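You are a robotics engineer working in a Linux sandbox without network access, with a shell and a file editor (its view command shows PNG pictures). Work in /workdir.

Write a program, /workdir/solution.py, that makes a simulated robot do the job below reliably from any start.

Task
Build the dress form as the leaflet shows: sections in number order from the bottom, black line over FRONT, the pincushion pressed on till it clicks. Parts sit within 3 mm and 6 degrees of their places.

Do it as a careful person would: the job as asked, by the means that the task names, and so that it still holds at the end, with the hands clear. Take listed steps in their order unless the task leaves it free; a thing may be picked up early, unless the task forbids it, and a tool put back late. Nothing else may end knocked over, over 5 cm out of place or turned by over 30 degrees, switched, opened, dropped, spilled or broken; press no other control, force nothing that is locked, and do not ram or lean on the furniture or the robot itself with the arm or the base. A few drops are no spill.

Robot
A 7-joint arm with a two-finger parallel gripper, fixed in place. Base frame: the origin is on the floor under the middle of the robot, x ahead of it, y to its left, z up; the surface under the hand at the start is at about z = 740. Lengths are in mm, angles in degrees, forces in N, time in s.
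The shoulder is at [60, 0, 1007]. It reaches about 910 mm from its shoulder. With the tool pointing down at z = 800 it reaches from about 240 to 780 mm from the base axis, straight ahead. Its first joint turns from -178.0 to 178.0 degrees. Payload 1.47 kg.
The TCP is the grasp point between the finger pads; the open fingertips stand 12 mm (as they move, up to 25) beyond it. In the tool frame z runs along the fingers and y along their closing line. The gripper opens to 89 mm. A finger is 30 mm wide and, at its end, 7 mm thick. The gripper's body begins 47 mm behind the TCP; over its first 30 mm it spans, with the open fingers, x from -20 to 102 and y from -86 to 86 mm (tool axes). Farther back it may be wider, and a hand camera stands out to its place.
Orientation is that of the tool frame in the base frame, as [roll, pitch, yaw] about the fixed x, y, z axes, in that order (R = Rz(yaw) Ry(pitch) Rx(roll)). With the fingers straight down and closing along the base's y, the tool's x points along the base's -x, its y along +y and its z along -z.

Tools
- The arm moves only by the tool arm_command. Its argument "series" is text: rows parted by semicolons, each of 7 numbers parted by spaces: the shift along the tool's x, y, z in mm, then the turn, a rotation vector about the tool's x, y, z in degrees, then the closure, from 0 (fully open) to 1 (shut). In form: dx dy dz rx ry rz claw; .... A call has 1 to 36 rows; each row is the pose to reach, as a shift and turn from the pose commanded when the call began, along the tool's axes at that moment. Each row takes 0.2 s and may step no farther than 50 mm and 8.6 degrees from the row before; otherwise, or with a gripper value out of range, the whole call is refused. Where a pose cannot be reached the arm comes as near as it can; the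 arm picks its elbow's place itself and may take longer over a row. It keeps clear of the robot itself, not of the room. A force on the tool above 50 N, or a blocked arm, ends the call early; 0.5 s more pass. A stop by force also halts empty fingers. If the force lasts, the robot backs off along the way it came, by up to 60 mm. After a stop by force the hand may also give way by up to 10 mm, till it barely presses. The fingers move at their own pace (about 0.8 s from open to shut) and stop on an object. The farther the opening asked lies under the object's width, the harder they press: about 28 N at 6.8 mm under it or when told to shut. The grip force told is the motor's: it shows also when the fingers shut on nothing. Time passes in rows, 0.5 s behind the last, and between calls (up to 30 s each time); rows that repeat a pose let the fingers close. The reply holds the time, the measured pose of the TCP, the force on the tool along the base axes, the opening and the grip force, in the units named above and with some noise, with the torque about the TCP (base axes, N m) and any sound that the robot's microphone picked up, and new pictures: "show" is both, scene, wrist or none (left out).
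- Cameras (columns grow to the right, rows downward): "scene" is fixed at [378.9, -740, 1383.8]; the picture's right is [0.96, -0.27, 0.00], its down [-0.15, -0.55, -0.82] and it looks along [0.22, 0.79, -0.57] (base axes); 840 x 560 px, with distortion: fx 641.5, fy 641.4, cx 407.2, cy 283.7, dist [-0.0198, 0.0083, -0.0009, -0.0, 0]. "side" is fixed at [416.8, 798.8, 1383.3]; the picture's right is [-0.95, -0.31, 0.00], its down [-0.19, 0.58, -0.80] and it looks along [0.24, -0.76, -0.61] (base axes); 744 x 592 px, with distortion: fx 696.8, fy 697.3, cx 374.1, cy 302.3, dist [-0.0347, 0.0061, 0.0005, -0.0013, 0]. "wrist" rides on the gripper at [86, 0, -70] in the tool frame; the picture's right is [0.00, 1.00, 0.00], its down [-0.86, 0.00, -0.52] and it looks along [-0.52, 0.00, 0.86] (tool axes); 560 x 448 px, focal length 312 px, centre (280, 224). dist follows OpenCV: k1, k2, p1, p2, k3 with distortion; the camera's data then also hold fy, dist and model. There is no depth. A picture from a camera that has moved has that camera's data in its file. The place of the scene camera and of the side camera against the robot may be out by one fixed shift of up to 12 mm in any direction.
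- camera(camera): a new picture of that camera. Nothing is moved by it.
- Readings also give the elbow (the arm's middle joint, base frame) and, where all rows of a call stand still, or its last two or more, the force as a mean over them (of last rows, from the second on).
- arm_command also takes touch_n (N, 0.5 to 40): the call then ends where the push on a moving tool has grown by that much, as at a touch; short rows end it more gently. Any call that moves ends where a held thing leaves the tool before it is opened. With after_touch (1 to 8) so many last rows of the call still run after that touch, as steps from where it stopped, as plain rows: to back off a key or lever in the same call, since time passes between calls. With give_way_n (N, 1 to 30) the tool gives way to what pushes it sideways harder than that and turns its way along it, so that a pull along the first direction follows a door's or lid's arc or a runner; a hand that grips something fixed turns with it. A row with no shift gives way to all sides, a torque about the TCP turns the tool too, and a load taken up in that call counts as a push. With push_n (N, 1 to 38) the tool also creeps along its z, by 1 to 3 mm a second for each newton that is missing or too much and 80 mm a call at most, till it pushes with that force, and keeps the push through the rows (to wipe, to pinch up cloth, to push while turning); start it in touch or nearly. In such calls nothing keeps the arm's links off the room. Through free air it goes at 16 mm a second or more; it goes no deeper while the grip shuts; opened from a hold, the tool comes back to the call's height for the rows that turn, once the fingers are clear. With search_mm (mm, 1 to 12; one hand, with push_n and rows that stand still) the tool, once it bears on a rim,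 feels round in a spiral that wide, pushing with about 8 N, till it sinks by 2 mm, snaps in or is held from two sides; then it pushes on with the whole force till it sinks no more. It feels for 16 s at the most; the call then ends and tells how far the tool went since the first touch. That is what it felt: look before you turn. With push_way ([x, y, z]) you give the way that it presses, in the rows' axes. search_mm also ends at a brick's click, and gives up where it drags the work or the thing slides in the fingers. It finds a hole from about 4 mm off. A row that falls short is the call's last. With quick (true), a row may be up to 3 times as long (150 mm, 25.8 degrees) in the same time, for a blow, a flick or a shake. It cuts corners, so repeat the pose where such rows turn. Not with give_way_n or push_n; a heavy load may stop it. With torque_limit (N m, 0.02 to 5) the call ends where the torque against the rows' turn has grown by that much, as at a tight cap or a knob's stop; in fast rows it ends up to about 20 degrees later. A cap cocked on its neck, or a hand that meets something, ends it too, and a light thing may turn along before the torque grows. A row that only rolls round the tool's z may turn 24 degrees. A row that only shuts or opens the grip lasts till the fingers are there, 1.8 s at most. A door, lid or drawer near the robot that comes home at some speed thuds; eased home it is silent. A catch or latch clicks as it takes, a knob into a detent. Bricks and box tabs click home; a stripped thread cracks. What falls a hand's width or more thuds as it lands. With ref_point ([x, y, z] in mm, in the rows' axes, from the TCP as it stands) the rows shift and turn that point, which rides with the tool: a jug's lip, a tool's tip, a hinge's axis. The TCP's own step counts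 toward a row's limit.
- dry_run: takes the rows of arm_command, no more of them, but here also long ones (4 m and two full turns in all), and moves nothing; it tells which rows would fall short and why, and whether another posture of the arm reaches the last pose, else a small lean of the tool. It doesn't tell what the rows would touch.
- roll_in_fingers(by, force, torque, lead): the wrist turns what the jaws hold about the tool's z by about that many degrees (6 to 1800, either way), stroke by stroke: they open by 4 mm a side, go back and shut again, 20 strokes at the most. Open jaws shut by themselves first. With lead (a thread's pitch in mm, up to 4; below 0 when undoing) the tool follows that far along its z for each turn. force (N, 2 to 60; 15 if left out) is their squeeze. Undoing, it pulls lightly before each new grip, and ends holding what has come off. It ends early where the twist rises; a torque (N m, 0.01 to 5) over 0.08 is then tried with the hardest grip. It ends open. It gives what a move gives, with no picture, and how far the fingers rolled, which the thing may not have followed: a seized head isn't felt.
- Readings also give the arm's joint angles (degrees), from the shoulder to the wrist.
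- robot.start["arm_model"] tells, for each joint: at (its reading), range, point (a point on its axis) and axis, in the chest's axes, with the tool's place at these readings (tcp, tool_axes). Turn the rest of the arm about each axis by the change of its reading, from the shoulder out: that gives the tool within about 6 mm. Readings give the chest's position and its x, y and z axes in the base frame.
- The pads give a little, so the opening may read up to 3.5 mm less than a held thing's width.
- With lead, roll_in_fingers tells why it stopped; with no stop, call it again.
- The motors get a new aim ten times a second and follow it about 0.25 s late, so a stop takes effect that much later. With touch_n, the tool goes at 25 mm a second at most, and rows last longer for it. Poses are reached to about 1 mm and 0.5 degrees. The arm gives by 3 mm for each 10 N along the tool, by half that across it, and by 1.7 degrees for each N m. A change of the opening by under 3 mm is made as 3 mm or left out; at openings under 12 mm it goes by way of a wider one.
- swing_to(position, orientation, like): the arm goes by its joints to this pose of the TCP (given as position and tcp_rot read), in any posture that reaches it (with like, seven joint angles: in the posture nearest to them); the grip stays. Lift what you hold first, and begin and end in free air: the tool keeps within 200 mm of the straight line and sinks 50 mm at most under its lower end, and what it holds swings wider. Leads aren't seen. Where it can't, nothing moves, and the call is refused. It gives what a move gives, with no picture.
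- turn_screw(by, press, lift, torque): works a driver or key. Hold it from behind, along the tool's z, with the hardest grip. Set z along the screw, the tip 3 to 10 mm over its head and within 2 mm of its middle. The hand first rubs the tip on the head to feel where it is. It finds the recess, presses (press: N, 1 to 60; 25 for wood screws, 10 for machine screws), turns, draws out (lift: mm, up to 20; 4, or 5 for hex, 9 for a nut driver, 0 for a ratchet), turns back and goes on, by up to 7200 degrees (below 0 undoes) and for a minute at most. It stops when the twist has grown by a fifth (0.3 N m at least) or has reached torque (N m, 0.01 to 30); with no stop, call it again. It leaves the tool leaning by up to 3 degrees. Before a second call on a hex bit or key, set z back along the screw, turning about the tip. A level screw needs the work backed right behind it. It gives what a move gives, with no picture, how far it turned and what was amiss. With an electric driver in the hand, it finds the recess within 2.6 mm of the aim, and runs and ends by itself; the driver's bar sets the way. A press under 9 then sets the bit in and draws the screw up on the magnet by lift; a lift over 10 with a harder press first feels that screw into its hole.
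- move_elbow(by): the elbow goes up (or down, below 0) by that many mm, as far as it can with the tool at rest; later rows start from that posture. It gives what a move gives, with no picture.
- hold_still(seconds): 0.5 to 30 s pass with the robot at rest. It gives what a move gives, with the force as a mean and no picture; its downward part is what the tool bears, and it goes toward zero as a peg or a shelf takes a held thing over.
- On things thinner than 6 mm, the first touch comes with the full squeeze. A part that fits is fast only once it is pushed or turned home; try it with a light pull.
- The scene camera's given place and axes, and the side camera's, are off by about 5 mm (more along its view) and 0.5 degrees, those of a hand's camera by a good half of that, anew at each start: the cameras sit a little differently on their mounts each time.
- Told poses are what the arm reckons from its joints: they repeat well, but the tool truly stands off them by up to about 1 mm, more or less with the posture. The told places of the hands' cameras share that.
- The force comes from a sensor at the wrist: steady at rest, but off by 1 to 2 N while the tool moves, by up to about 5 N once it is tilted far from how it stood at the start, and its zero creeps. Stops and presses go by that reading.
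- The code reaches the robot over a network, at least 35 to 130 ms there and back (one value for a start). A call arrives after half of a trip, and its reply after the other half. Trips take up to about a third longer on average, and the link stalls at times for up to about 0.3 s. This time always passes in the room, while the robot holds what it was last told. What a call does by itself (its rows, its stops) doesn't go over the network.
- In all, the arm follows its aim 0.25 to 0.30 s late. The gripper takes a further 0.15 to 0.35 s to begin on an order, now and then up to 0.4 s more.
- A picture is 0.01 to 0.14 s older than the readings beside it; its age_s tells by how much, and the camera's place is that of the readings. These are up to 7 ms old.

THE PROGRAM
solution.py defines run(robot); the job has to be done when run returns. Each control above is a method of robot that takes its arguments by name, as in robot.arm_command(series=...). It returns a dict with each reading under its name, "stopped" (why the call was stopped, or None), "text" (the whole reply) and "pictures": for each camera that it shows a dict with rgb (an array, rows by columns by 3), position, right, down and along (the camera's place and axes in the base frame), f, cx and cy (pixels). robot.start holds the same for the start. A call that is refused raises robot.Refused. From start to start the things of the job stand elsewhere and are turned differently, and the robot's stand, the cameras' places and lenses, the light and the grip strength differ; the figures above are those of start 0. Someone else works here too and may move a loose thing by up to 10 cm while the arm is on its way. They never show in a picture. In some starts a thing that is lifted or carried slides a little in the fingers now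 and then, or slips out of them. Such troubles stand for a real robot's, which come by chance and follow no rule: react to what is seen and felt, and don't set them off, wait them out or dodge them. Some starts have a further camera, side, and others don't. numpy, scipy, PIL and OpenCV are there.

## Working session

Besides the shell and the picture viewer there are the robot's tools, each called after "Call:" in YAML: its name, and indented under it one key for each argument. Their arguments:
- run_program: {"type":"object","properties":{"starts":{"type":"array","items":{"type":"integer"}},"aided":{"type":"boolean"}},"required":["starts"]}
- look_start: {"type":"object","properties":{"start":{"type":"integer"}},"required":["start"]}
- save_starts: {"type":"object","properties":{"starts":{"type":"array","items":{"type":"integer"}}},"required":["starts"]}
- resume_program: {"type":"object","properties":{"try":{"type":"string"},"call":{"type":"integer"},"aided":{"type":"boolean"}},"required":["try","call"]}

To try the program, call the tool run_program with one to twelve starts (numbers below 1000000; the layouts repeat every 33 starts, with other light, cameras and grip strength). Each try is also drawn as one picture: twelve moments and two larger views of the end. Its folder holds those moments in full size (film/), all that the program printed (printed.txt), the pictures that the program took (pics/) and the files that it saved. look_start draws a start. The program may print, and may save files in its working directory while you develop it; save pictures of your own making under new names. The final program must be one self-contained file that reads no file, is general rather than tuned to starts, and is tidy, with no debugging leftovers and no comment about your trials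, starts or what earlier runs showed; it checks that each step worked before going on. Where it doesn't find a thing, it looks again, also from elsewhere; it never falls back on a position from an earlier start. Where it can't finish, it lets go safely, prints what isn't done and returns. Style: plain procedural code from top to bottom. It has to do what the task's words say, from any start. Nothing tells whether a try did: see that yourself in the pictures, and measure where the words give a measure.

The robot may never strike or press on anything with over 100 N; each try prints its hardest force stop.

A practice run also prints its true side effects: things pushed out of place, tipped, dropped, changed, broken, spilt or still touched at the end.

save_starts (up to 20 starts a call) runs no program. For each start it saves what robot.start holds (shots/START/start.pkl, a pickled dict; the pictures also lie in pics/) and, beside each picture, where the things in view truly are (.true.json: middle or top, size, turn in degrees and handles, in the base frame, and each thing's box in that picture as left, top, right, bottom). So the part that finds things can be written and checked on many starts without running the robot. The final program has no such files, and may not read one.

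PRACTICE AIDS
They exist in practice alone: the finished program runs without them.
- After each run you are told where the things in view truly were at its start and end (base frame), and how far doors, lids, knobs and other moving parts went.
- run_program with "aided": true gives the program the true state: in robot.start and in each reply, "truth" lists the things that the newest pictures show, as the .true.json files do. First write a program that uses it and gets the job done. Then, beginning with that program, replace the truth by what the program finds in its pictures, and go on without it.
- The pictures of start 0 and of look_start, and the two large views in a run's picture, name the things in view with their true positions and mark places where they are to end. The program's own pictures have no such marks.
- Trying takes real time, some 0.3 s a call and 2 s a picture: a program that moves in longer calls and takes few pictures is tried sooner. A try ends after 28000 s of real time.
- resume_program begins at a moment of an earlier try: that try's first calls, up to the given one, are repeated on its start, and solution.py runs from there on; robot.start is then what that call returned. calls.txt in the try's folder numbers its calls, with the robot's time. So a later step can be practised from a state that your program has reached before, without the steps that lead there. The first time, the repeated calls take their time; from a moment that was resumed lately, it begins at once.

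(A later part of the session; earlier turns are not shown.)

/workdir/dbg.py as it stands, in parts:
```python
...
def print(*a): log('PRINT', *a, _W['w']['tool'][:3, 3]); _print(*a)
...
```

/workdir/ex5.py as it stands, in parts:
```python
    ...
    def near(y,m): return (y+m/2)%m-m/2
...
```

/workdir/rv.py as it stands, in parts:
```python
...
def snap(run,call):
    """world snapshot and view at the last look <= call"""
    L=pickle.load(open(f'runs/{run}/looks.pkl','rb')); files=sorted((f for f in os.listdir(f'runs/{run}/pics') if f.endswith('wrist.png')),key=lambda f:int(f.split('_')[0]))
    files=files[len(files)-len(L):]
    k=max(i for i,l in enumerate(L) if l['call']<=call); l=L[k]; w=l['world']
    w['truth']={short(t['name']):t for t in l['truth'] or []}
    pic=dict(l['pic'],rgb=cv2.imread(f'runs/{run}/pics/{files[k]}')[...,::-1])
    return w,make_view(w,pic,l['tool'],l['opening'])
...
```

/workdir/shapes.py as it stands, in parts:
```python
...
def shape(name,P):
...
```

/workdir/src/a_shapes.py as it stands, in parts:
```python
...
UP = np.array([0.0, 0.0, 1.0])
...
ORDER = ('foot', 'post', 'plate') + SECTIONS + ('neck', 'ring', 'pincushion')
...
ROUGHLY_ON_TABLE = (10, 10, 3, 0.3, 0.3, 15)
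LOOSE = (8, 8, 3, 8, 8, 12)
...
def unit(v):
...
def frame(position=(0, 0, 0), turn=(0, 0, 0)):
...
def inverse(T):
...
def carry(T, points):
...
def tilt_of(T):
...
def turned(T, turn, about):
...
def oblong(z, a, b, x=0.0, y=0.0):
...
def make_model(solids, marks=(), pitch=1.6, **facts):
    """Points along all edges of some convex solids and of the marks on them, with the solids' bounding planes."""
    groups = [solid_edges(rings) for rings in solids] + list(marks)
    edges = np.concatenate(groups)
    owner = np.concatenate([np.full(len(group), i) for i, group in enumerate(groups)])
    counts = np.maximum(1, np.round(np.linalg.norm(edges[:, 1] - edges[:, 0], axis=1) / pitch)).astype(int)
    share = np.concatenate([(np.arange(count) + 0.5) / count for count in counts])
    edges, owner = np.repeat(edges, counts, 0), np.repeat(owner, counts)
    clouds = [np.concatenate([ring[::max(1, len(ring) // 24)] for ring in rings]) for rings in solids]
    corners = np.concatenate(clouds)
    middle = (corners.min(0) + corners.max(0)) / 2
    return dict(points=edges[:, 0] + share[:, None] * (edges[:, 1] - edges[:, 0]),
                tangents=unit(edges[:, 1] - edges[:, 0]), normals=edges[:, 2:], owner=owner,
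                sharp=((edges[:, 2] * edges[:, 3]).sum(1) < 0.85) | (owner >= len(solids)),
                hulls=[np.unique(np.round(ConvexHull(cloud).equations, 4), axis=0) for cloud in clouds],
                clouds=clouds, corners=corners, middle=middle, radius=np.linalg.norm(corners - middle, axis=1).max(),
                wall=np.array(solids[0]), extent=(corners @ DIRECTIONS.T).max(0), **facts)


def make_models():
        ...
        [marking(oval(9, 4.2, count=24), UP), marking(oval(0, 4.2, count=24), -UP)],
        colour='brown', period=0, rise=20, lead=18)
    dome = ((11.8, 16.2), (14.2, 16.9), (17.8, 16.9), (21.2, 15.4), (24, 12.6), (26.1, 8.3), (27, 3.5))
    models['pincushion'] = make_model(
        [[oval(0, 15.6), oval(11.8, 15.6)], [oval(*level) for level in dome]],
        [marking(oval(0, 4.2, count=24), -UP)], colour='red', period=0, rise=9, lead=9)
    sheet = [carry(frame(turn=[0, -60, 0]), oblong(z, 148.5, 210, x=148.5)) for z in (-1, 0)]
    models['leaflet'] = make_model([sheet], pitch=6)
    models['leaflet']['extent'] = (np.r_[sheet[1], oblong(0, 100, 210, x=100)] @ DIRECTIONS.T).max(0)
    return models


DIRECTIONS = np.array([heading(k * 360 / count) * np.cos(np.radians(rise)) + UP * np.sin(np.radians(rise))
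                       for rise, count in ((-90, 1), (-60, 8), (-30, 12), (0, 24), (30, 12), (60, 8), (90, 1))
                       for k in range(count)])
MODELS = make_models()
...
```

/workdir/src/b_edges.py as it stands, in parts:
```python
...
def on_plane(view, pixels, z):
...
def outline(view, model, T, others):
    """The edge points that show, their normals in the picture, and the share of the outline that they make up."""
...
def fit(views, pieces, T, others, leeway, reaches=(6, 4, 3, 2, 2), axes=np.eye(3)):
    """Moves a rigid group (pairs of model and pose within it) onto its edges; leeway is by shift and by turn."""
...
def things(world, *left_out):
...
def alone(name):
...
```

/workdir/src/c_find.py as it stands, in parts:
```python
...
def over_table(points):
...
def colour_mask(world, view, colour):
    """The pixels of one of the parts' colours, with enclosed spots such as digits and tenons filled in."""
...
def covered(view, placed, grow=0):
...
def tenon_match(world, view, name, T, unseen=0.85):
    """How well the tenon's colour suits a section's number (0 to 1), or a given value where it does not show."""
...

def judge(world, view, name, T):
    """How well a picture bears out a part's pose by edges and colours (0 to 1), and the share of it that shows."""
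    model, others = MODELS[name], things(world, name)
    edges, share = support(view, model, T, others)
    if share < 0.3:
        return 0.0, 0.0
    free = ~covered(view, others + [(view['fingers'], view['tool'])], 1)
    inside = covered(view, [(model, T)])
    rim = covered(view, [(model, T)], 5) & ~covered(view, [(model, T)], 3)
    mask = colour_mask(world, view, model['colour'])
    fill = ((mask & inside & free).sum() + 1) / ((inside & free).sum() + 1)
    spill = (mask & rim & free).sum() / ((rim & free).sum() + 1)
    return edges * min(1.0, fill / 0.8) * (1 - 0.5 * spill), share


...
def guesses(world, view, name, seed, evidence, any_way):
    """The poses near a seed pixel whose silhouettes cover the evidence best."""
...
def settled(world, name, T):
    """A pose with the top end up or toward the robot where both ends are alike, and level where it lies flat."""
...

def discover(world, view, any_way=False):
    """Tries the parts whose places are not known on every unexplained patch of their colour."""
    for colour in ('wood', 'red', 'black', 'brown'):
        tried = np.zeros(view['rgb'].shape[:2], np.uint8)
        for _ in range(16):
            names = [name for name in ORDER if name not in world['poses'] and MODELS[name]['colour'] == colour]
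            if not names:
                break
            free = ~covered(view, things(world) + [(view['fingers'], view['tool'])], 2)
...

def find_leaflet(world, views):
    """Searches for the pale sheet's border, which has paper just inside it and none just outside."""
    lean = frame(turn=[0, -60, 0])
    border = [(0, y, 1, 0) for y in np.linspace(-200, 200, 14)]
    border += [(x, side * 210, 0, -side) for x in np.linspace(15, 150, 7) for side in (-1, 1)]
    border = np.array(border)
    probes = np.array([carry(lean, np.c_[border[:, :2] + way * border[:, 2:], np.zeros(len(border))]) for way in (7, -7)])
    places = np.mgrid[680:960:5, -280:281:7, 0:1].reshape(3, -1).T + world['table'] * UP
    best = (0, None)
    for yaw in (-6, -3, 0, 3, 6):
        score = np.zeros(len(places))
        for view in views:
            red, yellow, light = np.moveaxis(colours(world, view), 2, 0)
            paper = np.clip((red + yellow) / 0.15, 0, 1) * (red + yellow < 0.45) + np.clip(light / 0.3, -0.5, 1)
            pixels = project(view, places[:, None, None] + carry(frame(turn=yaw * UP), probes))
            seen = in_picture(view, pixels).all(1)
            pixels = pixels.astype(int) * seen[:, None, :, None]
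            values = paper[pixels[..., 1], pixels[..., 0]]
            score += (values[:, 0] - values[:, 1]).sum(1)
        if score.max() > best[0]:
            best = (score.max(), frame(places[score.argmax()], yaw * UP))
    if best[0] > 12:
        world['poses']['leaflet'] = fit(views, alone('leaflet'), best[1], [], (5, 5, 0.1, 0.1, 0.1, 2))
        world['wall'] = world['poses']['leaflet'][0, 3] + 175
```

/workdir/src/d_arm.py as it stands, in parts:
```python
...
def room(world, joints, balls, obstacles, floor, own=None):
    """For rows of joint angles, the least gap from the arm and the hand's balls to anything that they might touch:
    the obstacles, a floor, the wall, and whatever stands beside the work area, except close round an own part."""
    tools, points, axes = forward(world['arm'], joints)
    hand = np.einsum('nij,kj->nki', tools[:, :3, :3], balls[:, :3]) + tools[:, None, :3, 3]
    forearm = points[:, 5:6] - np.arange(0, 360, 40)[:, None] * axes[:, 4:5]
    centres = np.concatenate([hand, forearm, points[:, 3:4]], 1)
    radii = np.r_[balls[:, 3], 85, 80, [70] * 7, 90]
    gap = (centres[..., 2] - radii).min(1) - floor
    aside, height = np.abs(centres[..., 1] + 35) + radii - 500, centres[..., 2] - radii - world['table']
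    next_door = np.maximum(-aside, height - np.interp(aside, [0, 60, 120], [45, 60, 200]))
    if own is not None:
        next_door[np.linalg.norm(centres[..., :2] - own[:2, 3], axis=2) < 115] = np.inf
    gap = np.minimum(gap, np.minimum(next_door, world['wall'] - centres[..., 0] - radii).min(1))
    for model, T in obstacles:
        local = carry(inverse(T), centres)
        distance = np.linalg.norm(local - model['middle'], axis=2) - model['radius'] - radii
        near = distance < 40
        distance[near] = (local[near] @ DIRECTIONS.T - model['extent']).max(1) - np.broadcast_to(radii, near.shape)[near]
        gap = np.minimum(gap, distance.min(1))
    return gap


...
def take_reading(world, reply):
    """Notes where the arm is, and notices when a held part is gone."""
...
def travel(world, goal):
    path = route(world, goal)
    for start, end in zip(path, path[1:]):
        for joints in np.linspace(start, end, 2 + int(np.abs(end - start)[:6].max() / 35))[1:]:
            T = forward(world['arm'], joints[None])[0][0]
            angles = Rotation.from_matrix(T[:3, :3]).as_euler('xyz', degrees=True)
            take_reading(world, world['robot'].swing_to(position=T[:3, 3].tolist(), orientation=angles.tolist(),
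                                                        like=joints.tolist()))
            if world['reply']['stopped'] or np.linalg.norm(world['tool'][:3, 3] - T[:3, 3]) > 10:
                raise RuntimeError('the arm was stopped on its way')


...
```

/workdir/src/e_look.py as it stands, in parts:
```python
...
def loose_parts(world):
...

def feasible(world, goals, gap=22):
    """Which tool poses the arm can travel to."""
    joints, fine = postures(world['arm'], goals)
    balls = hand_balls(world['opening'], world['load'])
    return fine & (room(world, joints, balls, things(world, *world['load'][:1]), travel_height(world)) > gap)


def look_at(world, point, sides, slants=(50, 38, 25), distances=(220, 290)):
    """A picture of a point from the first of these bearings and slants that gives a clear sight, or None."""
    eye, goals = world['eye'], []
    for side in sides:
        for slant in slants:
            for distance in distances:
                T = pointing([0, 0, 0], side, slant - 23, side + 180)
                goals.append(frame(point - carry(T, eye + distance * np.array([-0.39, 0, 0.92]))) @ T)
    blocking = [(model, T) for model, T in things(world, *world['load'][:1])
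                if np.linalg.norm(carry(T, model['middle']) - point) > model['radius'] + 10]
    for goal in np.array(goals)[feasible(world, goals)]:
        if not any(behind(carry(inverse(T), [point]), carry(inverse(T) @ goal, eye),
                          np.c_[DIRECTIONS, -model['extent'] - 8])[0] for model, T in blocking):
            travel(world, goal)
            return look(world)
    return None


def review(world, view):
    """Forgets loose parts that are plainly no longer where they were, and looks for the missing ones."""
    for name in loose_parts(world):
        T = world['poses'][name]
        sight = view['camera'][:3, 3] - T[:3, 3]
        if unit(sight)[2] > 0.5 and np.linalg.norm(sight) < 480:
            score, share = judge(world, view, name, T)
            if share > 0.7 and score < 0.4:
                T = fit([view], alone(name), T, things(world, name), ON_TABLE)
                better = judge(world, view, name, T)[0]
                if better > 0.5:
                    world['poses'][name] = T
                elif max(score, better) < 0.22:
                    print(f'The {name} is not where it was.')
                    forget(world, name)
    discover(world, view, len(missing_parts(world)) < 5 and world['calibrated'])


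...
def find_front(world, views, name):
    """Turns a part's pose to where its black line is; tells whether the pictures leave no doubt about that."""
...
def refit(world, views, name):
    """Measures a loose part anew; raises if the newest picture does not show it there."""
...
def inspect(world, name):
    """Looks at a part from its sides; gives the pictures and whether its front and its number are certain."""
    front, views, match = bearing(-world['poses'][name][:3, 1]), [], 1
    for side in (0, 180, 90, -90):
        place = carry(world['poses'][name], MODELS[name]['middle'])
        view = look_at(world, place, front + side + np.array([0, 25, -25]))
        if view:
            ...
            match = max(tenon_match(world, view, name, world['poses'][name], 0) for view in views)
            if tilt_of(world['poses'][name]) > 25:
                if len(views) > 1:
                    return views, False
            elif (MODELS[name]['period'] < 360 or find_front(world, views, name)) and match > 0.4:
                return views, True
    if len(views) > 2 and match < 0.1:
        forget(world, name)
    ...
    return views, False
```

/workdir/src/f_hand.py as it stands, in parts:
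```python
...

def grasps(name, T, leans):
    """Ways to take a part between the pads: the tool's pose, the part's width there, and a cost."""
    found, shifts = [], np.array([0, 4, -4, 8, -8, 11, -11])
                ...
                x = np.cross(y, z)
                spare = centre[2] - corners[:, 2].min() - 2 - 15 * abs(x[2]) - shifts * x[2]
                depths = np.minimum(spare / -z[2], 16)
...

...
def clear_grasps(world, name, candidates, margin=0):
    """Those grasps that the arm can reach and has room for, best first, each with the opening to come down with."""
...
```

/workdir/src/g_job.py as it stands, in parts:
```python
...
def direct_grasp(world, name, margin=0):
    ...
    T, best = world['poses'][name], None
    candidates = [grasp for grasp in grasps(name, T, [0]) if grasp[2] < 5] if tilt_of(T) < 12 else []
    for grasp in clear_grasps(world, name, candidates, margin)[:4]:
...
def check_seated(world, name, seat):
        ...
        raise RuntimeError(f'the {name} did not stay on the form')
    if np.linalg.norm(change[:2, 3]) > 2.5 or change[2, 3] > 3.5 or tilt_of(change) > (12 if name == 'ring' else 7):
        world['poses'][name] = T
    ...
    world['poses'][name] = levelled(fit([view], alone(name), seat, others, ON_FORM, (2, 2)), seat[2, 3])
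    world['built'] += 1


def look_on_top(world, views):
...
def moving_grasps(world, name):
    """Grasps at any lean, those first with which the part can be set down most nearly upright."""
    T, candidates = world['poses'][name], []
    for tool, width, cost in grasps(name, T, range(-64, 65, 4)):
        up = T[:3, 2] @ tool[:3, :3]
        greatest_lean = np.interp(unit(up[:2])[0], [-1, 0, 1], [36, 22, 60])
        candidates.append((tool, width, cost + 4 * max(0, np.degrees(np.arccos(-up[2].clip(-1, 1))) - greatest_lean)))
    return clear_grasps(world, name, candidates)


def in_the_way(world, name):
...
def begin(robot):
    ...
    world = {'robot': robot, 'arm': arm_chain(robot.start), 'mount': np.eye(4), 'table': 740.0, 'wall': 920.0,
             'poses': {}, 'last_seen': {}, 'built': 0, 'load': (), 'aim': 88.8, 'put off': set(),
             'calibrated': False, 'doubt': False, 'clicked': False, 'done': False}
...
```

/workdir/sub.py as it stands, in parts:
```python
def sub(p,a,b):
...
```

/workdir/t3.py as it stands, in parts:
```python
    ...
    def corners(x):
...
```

View /workdir/v/a.png

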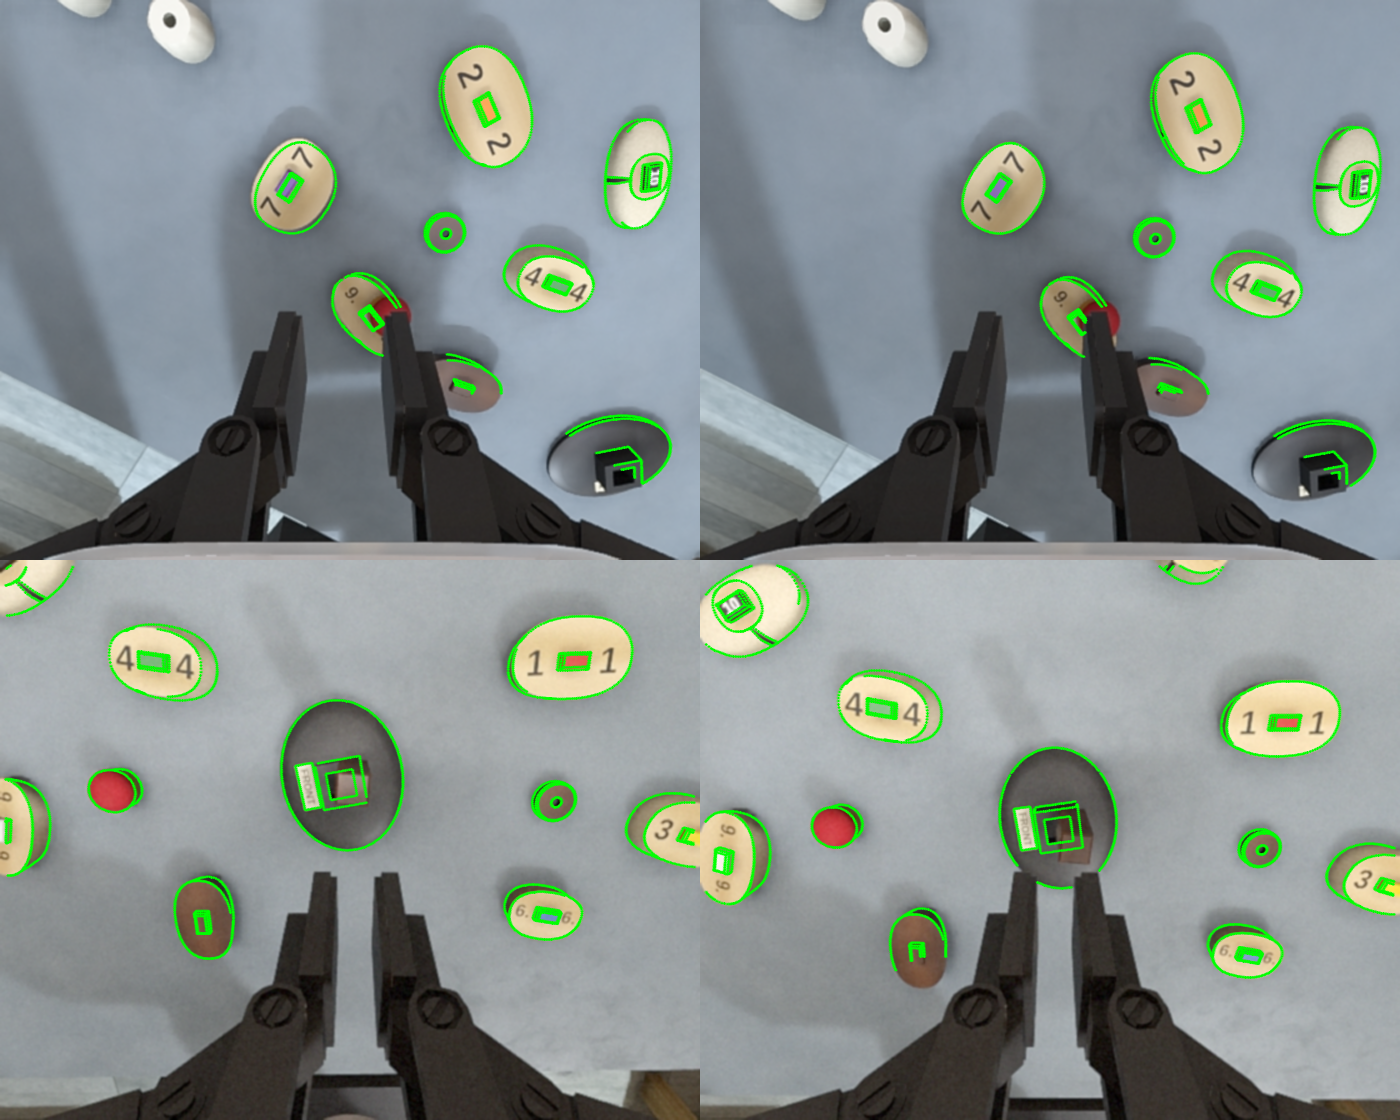

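```bash
cd /workdir; python3 - <<'E'
from sub import sub
# obstacles as separate solids
sub('a_shapes.py',"extent=(corners @ DIRECTIONS.T).max(0), **facts)","extents=np.array([(cloud @ DIRECTIONS.T).max(0) for cloud in clouds]),\n                **facts)")
sub('a_shapes.py',"""models['leaflet']['extent'] = (np.r_[sheet[1], oblong(0, 100, 210, x=100)] @ DIRECTIONS.T).max(0)""","""models['leaflet']['extents'][0] = (np.r_[sheet[1], oblong(0, 100, 210, x=100)] @ DIRECTIONS.T).max(0)""")
sub('d_arm.py',"""        distance[near] = (local[near] @ DIRECTIONS.T - model['extent']).max(1) - np.broadcast_to(radii, near.shape)[near]
""","""        outside = ((local[near] @ DIRECTIONS.T)[:, None] - model['extents']).max(2).min(1)
        distance[near] = outside - np.broadcast_to(radii, near.shape)[near]
""")
sub('e_look.py',"-model['extent'] - 8]","-model['extents'].max(0) - 8]")
# refused swings
sub('d_arm.py',"""    for model, T in obstacles:
        local = carry(inverse(T), centres)""","""    for refused in world['refused']:
        gap = np.minimum(gap, 8 * (np.abs(joints - refused).max(1) - 10))
    for model, T in obstacles:
        local = carry(inverse(T), centres)""")
sub('d_arm.py',"""        for joints in np.linspace(start, end, 2 + int(np.abs(end - start)[:6].max() / 35))[1:]:
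""","""        for joints in np.linspace(start, end, 2 + int((np.abs(end - start) / [35, 35, 35, 35, 35, 35, 120]).max()))[1:]:
""")
sub('d_arm.py',"""            take_reading(world, world['robot'].swing_to(position=T[:3, 3].tolist(), orientation=angles.tolist(),
                                                        like=joints.tolist()))
""","""            try:
                reply = world['robot'].swing_to(position=T[:3, 3].tolist(), orientation=angles.tolist(), like=joints.tolist())
            except world['robot'].Refused:
                world['refused'].append(joints)
                raise RuntimeError('the arm refused a swing') from None
            take_reading(world, reply)
""")
sub('g_job.py',"'put off': set(),","'put off': set(), 'refused': [],")
sub('g_job.py',"    world['built'] += 1\n","    world['built'] += 1\n    world['refused'].clear()\n")
sub('g_job.py',"change[2, 3] > 3.5 or","change[2, 3] > max(3.5, 0.4 * MODELS[name]['lead']) or")
# parts on other parts
sub('c_find.py',"""    free = ~covered(view, others + [(view['fingers'], view['tool'])], 1)
    inside = covered(view, [(model, T)])
    rim = covered(view, [(model, T)], 5) & ~covered(view, [(model, T)], 3)
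    mask = colour_mask(world, view, model['colour'])
    fill = ((mask & inside & free).sum() + 1) / ((inside & free).sum() + 1)
    spill = (mask & rim & free).sum() / ((rim & free).sum() + 1)
""","""    hand = [(view['fingers'], view['tool'])]
    nearer = [other for other in others if distance_to(view, *other) < distance_to(view, model, T)]
    inside = covered(view, [(model, T)]) & ~covered(view, nearer + hand, 1)
    rim = covered(view, [(model, T)], 5) & ~covered(view, [(model, T)], 3) & ~covered(view, others + hand, 1)
    mask = colour_mask(world, view, model['colour'])
    fill, spill = ((mask & inside).sum() + 1) / (inside.sum() + 1), (mask & rim).sum() / (rim.sum() + 1)
""")
sub('c_find.py','''def judge(world, view, name, T):''','''def distance_to(view, model, T):
    return np.linalg.norm(view['camera'][:3, 3] - carry(T, model['middle']))


def lifted(view, name, T, height):
    """The pose that shows at the same place in a picture, but lies higher."""
    sight = view['camera'][:3, 3] - carry(T, MODELS[name]['middle'])
    return frame(sight * height / sight[2]) @ T


def judge(world, view, name, T):''')
s=open('/workdir/src/c_find.py').read()
a=s.index('def discover('); b=s.index('def find_leaflet')
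s=s[:a]+'''def identify(world, view, names, seed, evidence, any_way):
    """Gives a pose to the part that explains a patch best, if any does. Near another part, it may lie on that."""
    found = [guess for name in names for guess in guesses(world, view, name, seed, evidence, any_way)]
    found = [(name, T) for cover, name, T in found if cover > 0.8 * max(guess[0] for guess in found)]
    if not any_way:
        found += [(name, turned(T, 180 * UP, carry(T, MODELS[name]['middle'])))
                  for name, T in found if MODELS[name]['period'] == 360]
    elif covered(view, things(world, 'leaflet'), 15)[int(seed[1]), int(seed[0])]:
        found += [(name, lifted(view, name, T, height)) for name, T in found for height in (10, 20, 30)]
    best = (0.5, None, None)
    for name, T in found:
        if outline(view, MODELS[name], T, things(world))[2] > 0.75:
            T = fit([view], alone(name), T, things(world), LOOSE if any_way else ROUGHLY_ON_TABLE, (4, 3, 2, 2))
            score = judge(world, view, name, T)[0] * tenon_match(world, view, name, T)
            if score > best[0]:
                best = (score, name, T)
    if best[1]:
        world['poses'][best[1]] = settled(world, *best[1:]) if any_way else best[2]


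def discover(world, view, any_way=False):
    """Tries the parts whose places are not known on every unexplained patch of their colour."""
    hand = [(view['fingers'], view['tool'])]
    for colour in ('wood', 'red', 'black', 'brown'):
        tried = np.zeros(view['rgb'].shape[:2], np.uint8)
        for _ in range(16):
            names = [name for name in ORDER if name not in world['poses'] and MODELS[name]['colour'] == colour]
            if not names:
                break
            alike = [(model, T) for model, T in things(world) if not any_way or model.get('colour', colour) == colour]
            mask = colour_mask(world, view, colour) & ~covered(view, alike + hand, 2)
            depth = cv2.distanceTransform(np.pad(mask, 1).astype(np.uint8), cv2.DIST_L2, 3)[1:-1, 1:-1]
            depth = cv2.GaussianBlur(depth, (0, 0), 2) * (1 - tried)
            if depth.max() < (12 if colour == 'black' else 3.5):
                break
            seed = np.array(np.unravel_index(depth.argmax(), depth.shape)[::-1], float)
            cv2.circle(tried, tuple(seed.astype(int)), int(2 * depth.max()), 1, -1)
            if over_table(on_plane(view, seed, world['table'])):
                evidence = mask.astype(np.float32) - ~(mask | covered(view, things(world) + hand, 2))
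                identify(world, view, names, seed, evidence, any_way)


'''+s[b:]
open('/workdir/src/c_find.py','w').write(s)
sub('e_look.py',"""    T = world['poses'][name]
    views = [view for view in views[:-1] if judge(world, view, name, T)[0] > 0.3] + views[-1:]
""","""    T = world['poses'][name]
    if len(views) > 1 and not lies_flat(world, name):
        found = [fit(views, alone(name), lifted(views[-1], name, T, height), things(world, name), LOOSE)
                 for height in (0, 5, -5, 10, -10, 16, -16)]
        score, best = max(((min(judge(world, view, name, T)[0] for view in views), T) for T in found), key=lambda pair: pair[0])
        T = best if score > 0.35 else T
    views = [view for view in views[:-1] if judge(world, view, name, T)[0] > 0.3] + views[-1:]
""")
sub('e_look.py','''def feasible(''','''def lies_flat(world, name):
    return tilt_of(world['poses'][name]) < 0.1 and abs(world['poses'][name][2, 3] - world['table']) < 1


def feasible(''')
sub('e_look.py',"""            if tilt_of(world['poses'][name]) > 25:
                if len(views) > 1:
                    return views, False
            elif (MODELS[name]['period'] < 360 or find_front(world, views, name)) and match > 0.4:
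                return views, True
    if len(views) > 2 and match < 0.1:""","""            if not lies_flat(world, name):
                if len(views) > 1:
                    return views, False
            elif (MODELS[name]['period'] < 360 or find_front(world, views, name)) and match > 0.4:
                return views, True
    if len(views) > 2 and match < 0.1:""")
sub('g_job.py',"if grasp[2] < 5] if tilt_of(T) < 12 else []","if grasp[2] < 5] if lies_flat(world, name) else []")
sub('g_job.py',"    for name in loose_parts(world):\n        if (name, world['built'])","    for name in sorted(loose_parts(world), key=lambda name: -round(world['poses'][name][2, 3])):\n        if (name, world['built'])")
sub('f_hand.py','''def grasps(name, T, leans):
    """Ways to take a part between the pads: the tool's pose, the part's width there, and a cost."""''','''def grasps(name, T, leans, clearance=2):
    """Ways to take a part with the fingertips that far over its lowest point: tool pose, width there, and a cost."""''')
sub('f_hand.py',"spare = centre[2] - corners[:, 2].min() - 2 - 15","spare = centre[2] - corners[:, 2].min() - clearance - 15")
sub('g_job.py',"""    T, candidates = world['poses'][name], []
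    for tool, width, cost in grasps(name, T, range(-64, 65, 4)):
        up = T[:3, 2] @ tool[:3, :3]
        greatest_lean = np.interp(unit(up[:2])[0], [-1, 0, 1], [36, 22, 60])
        candidates.append((tool, width, cost + 4 * max(0, np.degrees(np.arccos(-up[2].clip(-1, 1))) - greatest_lean)))
    return clear_grasps(world, name, candidates)
""","""    T, candidates = world['poses'][name], []
    for clearance in (2,) if lies_flat(world, name) else (2, 5, 9):
        for tool, width, cost in grasps(name, T, range(-64, 65, 4), clearance):
            up = T[:3, 2] @ tool[:3, :3]
            left = np.degrees(np.arccos(-up[2].clip(-1, 1))) - np.interp(unit(up[:2])[0], [-1, 0, 1], [36, 22, 60])
            candidates.append((tool, width, cost + clearance + 4 * max(0, left)))
    return clear_grasps(world, name, candidates)
""")
E
sed -i "s/w\['truth'\]={/w.setdefault('refused',[]); w['last_seen']=w['last_seen'] if isinstance(w['last_seen'],dict) else {}; w['truth']={/" rv.py
cat > t10.py <<'E'
from rv import *
def log(*a): pass
for run,name,a,b in (('017_start33','pincushion',170,200),('017_start34','post',237,275)):
    L=pickle.load(open(f'runs/{run}/looks.pkl','rb')); prev=None
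    for c in [l['call'] for l in L if a<l['call']<b]:
        w,v=snap(run,c); w['poses'].pop(name,None); t=time.time(); discover(w,v,True); T=w['poses'].get(name)
        print(run,c,'%.1f'%(time.time()-t),None if T is None else (carry(T,MODELS[name]['middle']),T[:3,2],judge(w,v,name,T)[0].round(2)),end=' ')
        if T is not None:
            if prev: 
                vs=refit(w,[prev,v],name); T=w['poses'][name]; g=moving_grasps(w,name); print('->',len(vs),carry(T,MODELS[name]['middle']),T[:3,2],len(g),g and g[0]['tool'][:3,2],end='')
            prev=v
        print()
    print(w['truth'].get(name))
E
python3 t10.py
```

```text
017_start33 174 1.6 None 
017_start33 177 0.0 None 
017_start33 180 9.6 None 
017_start33 182 8.9 None 
017_start33 184 1.9 (array([501.69, 300.88, 776.85]), array([ 0.1 , -0.3 ,  0.95]), np.float64(0.94)) 
017_start33 186 7.9 None 
017_start33 189 1.7 (array([491.1 , 309.65, 790.99]), array([-0.46,  0.46,  0.76]), np.float64(0.73)) -> 2 [499.06 302.67 775.23] [-0.4   0.51  0.76] 1238 [ 0.  0. -1.]
017_start33 192 4.1 None 
017_start33 195 1.5 (array([498.68, 302.03, 772.33]), array([ 0.42, -0.05,  0.9 ]), np.float64(0.79)) -> 2 [500.49 301.49 773.59] [ 0.28 -0.09  0.95] 1728 [ 0.  0. -1.]
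017_start33 199 1.6 (array([500.56, 302.19, 774.48]), array([ 0.29, -0.1 ,  0.95]), np.float64(0.91)) -> 2 [500.44 301.55 773.53] [ 0.29 -0.09  0.95] 1728 [ 0.  0. -1.]
{'name': 'red pincushion', 'centre': [501.0, 301.0, 773.0], 'size': [35.0, 35.0, 27.0], 'yaw': 15.0, 'tilt': 18, 'foot_top_z': [753.0, 794.0]}
017_start34 239 0.9 (array([517.41,   5.06, 803.76]), array([0.02, 0.08, 1.  ]), np.float64(0.61)) 
017_start34 242 1.0 (array([512.38, -14.82, 794.99]), array([-0.01,  0.04,  1.  ]), np.float64(0.52)) -> 2 [512.38 -14.84 795.63] [0. 0. 1.] 2109 [ 0.  0. -1.]
017_start34 245 1.9 None 
017_start34 247 5.5 None 
017_start34 250 0.5 None 
017_start34 253 1.4 (array([512.18, -14.  , 803.57]), array([-0.01,  0.01,  1.  ]), np.float64(0.73)) -> 2 [512.22 -14.13 803.66] [ 0. -0.  1.] 2145 [ 0.  0. -1.]
017_start34 256 0.5 (array([501.12, -47.13, 773.84]), array([0., 0., 1.]), np.float64(0.5)) -> 1 [504.69 -37.83 780.32] [-0.03 -0.04  1.  ] 1965 [ 0.  0. -1.]
017_start34 258 1.1 (array([510.73, -15.76, 793.18]), array([-0.05,  0.44,  0.9 ]), np.float64(0.65)) -> 1 [510.03 -16.94 794.71] [-0.06  0.5   0.86] 2082 [ 0.  0. -1.]
017_start34 260 2.0 None 
017_start34 262 1.7 None 
017_start34 264 1.3 (array([512.65, -15.03, 804.68]), array([-0.,  0.,  1.]), np.float64(0.77)) -> 2 [512.38 -14.36 803.82] [-0.  0.  1.] 2145 [ 0.  0. -1.]
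017_start34 267 0.0 None 
017_start34 270 0.6 None 
017_start34 273 0.5 (array([504.07, -39.06, 782.19]), array([0.01, 0.08, 1.  ]), np.float64(0.56)) -> 1 [507.09 -29.57 790.56] [0.01 0.06 1.  ] 2055 [ 0.  0. -1.]
{'name': 'form post', 'centre': [513.0, -14.0, 804.0], 'size': [20.0, 20.0, 68.0], 'yaw': 175.0, 'tilt': 0, 'foot_top_z': [770.0, 838.0]}
```

```bash
cd /workdir; ls; wc -l src/*.py; cat mk.sh; cat dbg.py; cat x_drop.py; cat sumlog.sh
```

```text
P.json
base.py
cal.pkl
crops.py
dbg.py
dev.py
ex1.py
ex2.py
ex3.py
ex4.py
ex5.py
fitshape.py
ims.pkl
mk.sh
mont.py
o1.txt
o2.txt
pics
resume.py
runs
rv.py
shapes.py
shots
slips.py
solution.py
src
start0
stat1.py
state.pkl
sub.py
sumlog.sh
t1.py
t10.py
t11.py
t12.py
t13.py
t14.py
t15.py
t2.py
t3.py
t4.py
t5.py
t6.py
t7.py
t8.py
t9.py
tab.py
ten.pkl
v
vis.py
worlds.pkl
x_drop.py
x_resume.py
x_survey.py
  208 src/a_shapes.py
  163 src/b_edges.py
  205 src/c_find.py
  231 src/d_arm.py
  210 src/e_look.py
  236 src/f_hand.py
  315 src/g_job.py
 1568 total
cd /workdir; cat src/[a-z]_*.py dbg.py "$@" > solution.py; python3 -c "import ast;ast.parse(open('solution.py').read())"


import pickle, traceback, time
_LOG = []
def log(*a):
    def f(x):
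        if isinstance(x, (float, np.floating)): return '%.2f' % x
        if isinstance(x, (np.ndarray, list, tuple)) and len(x) and not isinstance(x[0], str): return '[' + ' '.join('%.2f' % v for v in x) + ']'
        return str(x)
    _LOG.append('%d %.0f ' % (_W['calls'], _W['w']['reply']['t']) + ' '.join(f(x) for x in a))
_W = dict(calls=0, looks=[])
_print = print
def print(*a): log('PRINT', *a, _W['w']['tool'][:3, 3]); _print(*a)
_take = take_reading
def take_reading(world, reply):
    _W['w'] = world; _W['calls'] += 'pictures' in reply and reply is not world['robot'].start or reply is not world['robot'].start
    extra = [l for l in reply.get('text', '').split('\n') if l.split(':')[0] not in reply and 'as much as was asked' not in l and l.strip()]
    try: _take(world, reply)
    finally:
        if extra: log('TEXT', extra)
_look = look
def look(world):
    v = _look(world); r = world['reply']
    _W['looks'].append(dict(call=_W['calls'], pic={k: x for k, x in r['pictures']['wrist'].items() if k != 'rgb'}, tool=world['tool'], opening=world['opening'], truth=r.get('truth'),
                            world={k: (dict(x) if k == 'poses' else x) for k, x in world.items() if k not in ('robot', 'reply')}))
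    for t in r.get('truth') or []:
        c = np.array(t.get('centre', t.get('top')), float); n = t['name']; o = _W.setdefault('true', {}).get(n)
        if o is not None and np.linalg.norm(c - o) > 2.5 and not (world['load'] and world['load'][0] in n): log('TRUEMOVE', n, o, c, t.get('size'))
        _W['true'][n] = c
        if world['load'] and world['load'][0] in n: _W['true'].pop(n)
    return v
_run = run
def run(robot):
    t0 = time.process_time()
    sw = robot.swing_to
    def swing(**k):
        try: r = sw(**k)
        except Exception as e: log('REFUSED', _W['w']['joints'], k['like'], e); raise
        d = np.array(r['joint angles']) - k['like']
        if np.linalg.norm(forward(_W['w']['arm'], np.array([k['like']]))[1][0, 3] - r['elbow']) > 25 or abs(d[6]) > 30: log('SWING', _W['w']['joints'], k['like'], d, np.array(r['position']) - k['position'])
        return r
    robot.swing_to = swing
    try: _run(robot)
    except Exception: log('CRASH', traceback.format_exc()); _print(traceback.format_exc()[-700:])
    _print('built', _W['w']['built'], 'cpu', round(time.process_time() - t0))
    open('log.txt', 'w').write('\n'.join(_LOG) + '\n'); pickle.dump(_W['looks'], open('looks.pkl', 'wb'))

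_rng = np.random.default_rng(int(time.time() * 1000) % 2**31)
_D = dict(done=set(), due=None)
def _drop(world):
    name = world['load'][0]; _D['due'] = None; _D['done'].add(name)
    r = world['robot']; shut = np.clip(1 - world['aim'] / 88.8, 0, 1); wide = np.clip(1 - (world['opening'] + 8) / 88.8, 0, 1)
    near = np.linalg.norm((world['tool'] - world['poses']['foot'])[:2, 3]) < 120
    v = np.r_[_rng.normal(0, 2 if near else 8, 2), -3, _rng.uniform(-2, 2) if near else _rng.uniform(-4, 4), _rng.uniform(-6, 6), 0]
    rows = [(*(v * k), c) for k, c in ((1, shut), (2, wide), (3, wide), (4, wide), (4, wide), (4, wide), (4, wide), (3, wide), (2, shut), (1, shut), (0, shut), (0, shut))]
    log('DROP', name, world['tool'][:3, 3], 'near' if near else '')
    take_reading(world, r.arm_command(series='; '.join(' '.join('%.3f' % x for x in row) for row in rows)))
_pick = pick
def pick(world, name, grasp, views):
    _pick(world, name, grasp, views)
    _D['due'] = _rng.choice([0, 1, 1, 2, 2]) if name not in _D['done'] and _rng.random() < (0.3 if name in SECTIONS else 0.5) else None
    if _D['due'] == 0: _drop(world)
_travel = travel
def travel(world, goal):
    if world['load'] and _D['due'] == 1:
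        path = route(world, goal); k = _rng.uniform(0.2, 0.9) * (len(path) - 1); i = int(k)
        _travel(world, forward(world['arm'], (path[i] + (k - i) * (path[i + 1] - path[i]))[None])[0][0]); _drop(world)
    _travel(world, goal)
    if world['load'] and _D['due'] == 2: _drop(world)
for d in /workdir/runs/$1*; do echo "== $(basename $d)"; grep -h "DROP\|PRINT\|CRASH\|REFUSED\|ontop" $d/log.txt | sed 's/PRINT //; s/\.[0-9][0-9]//g' | cut -c1-${2:-100}; done
```

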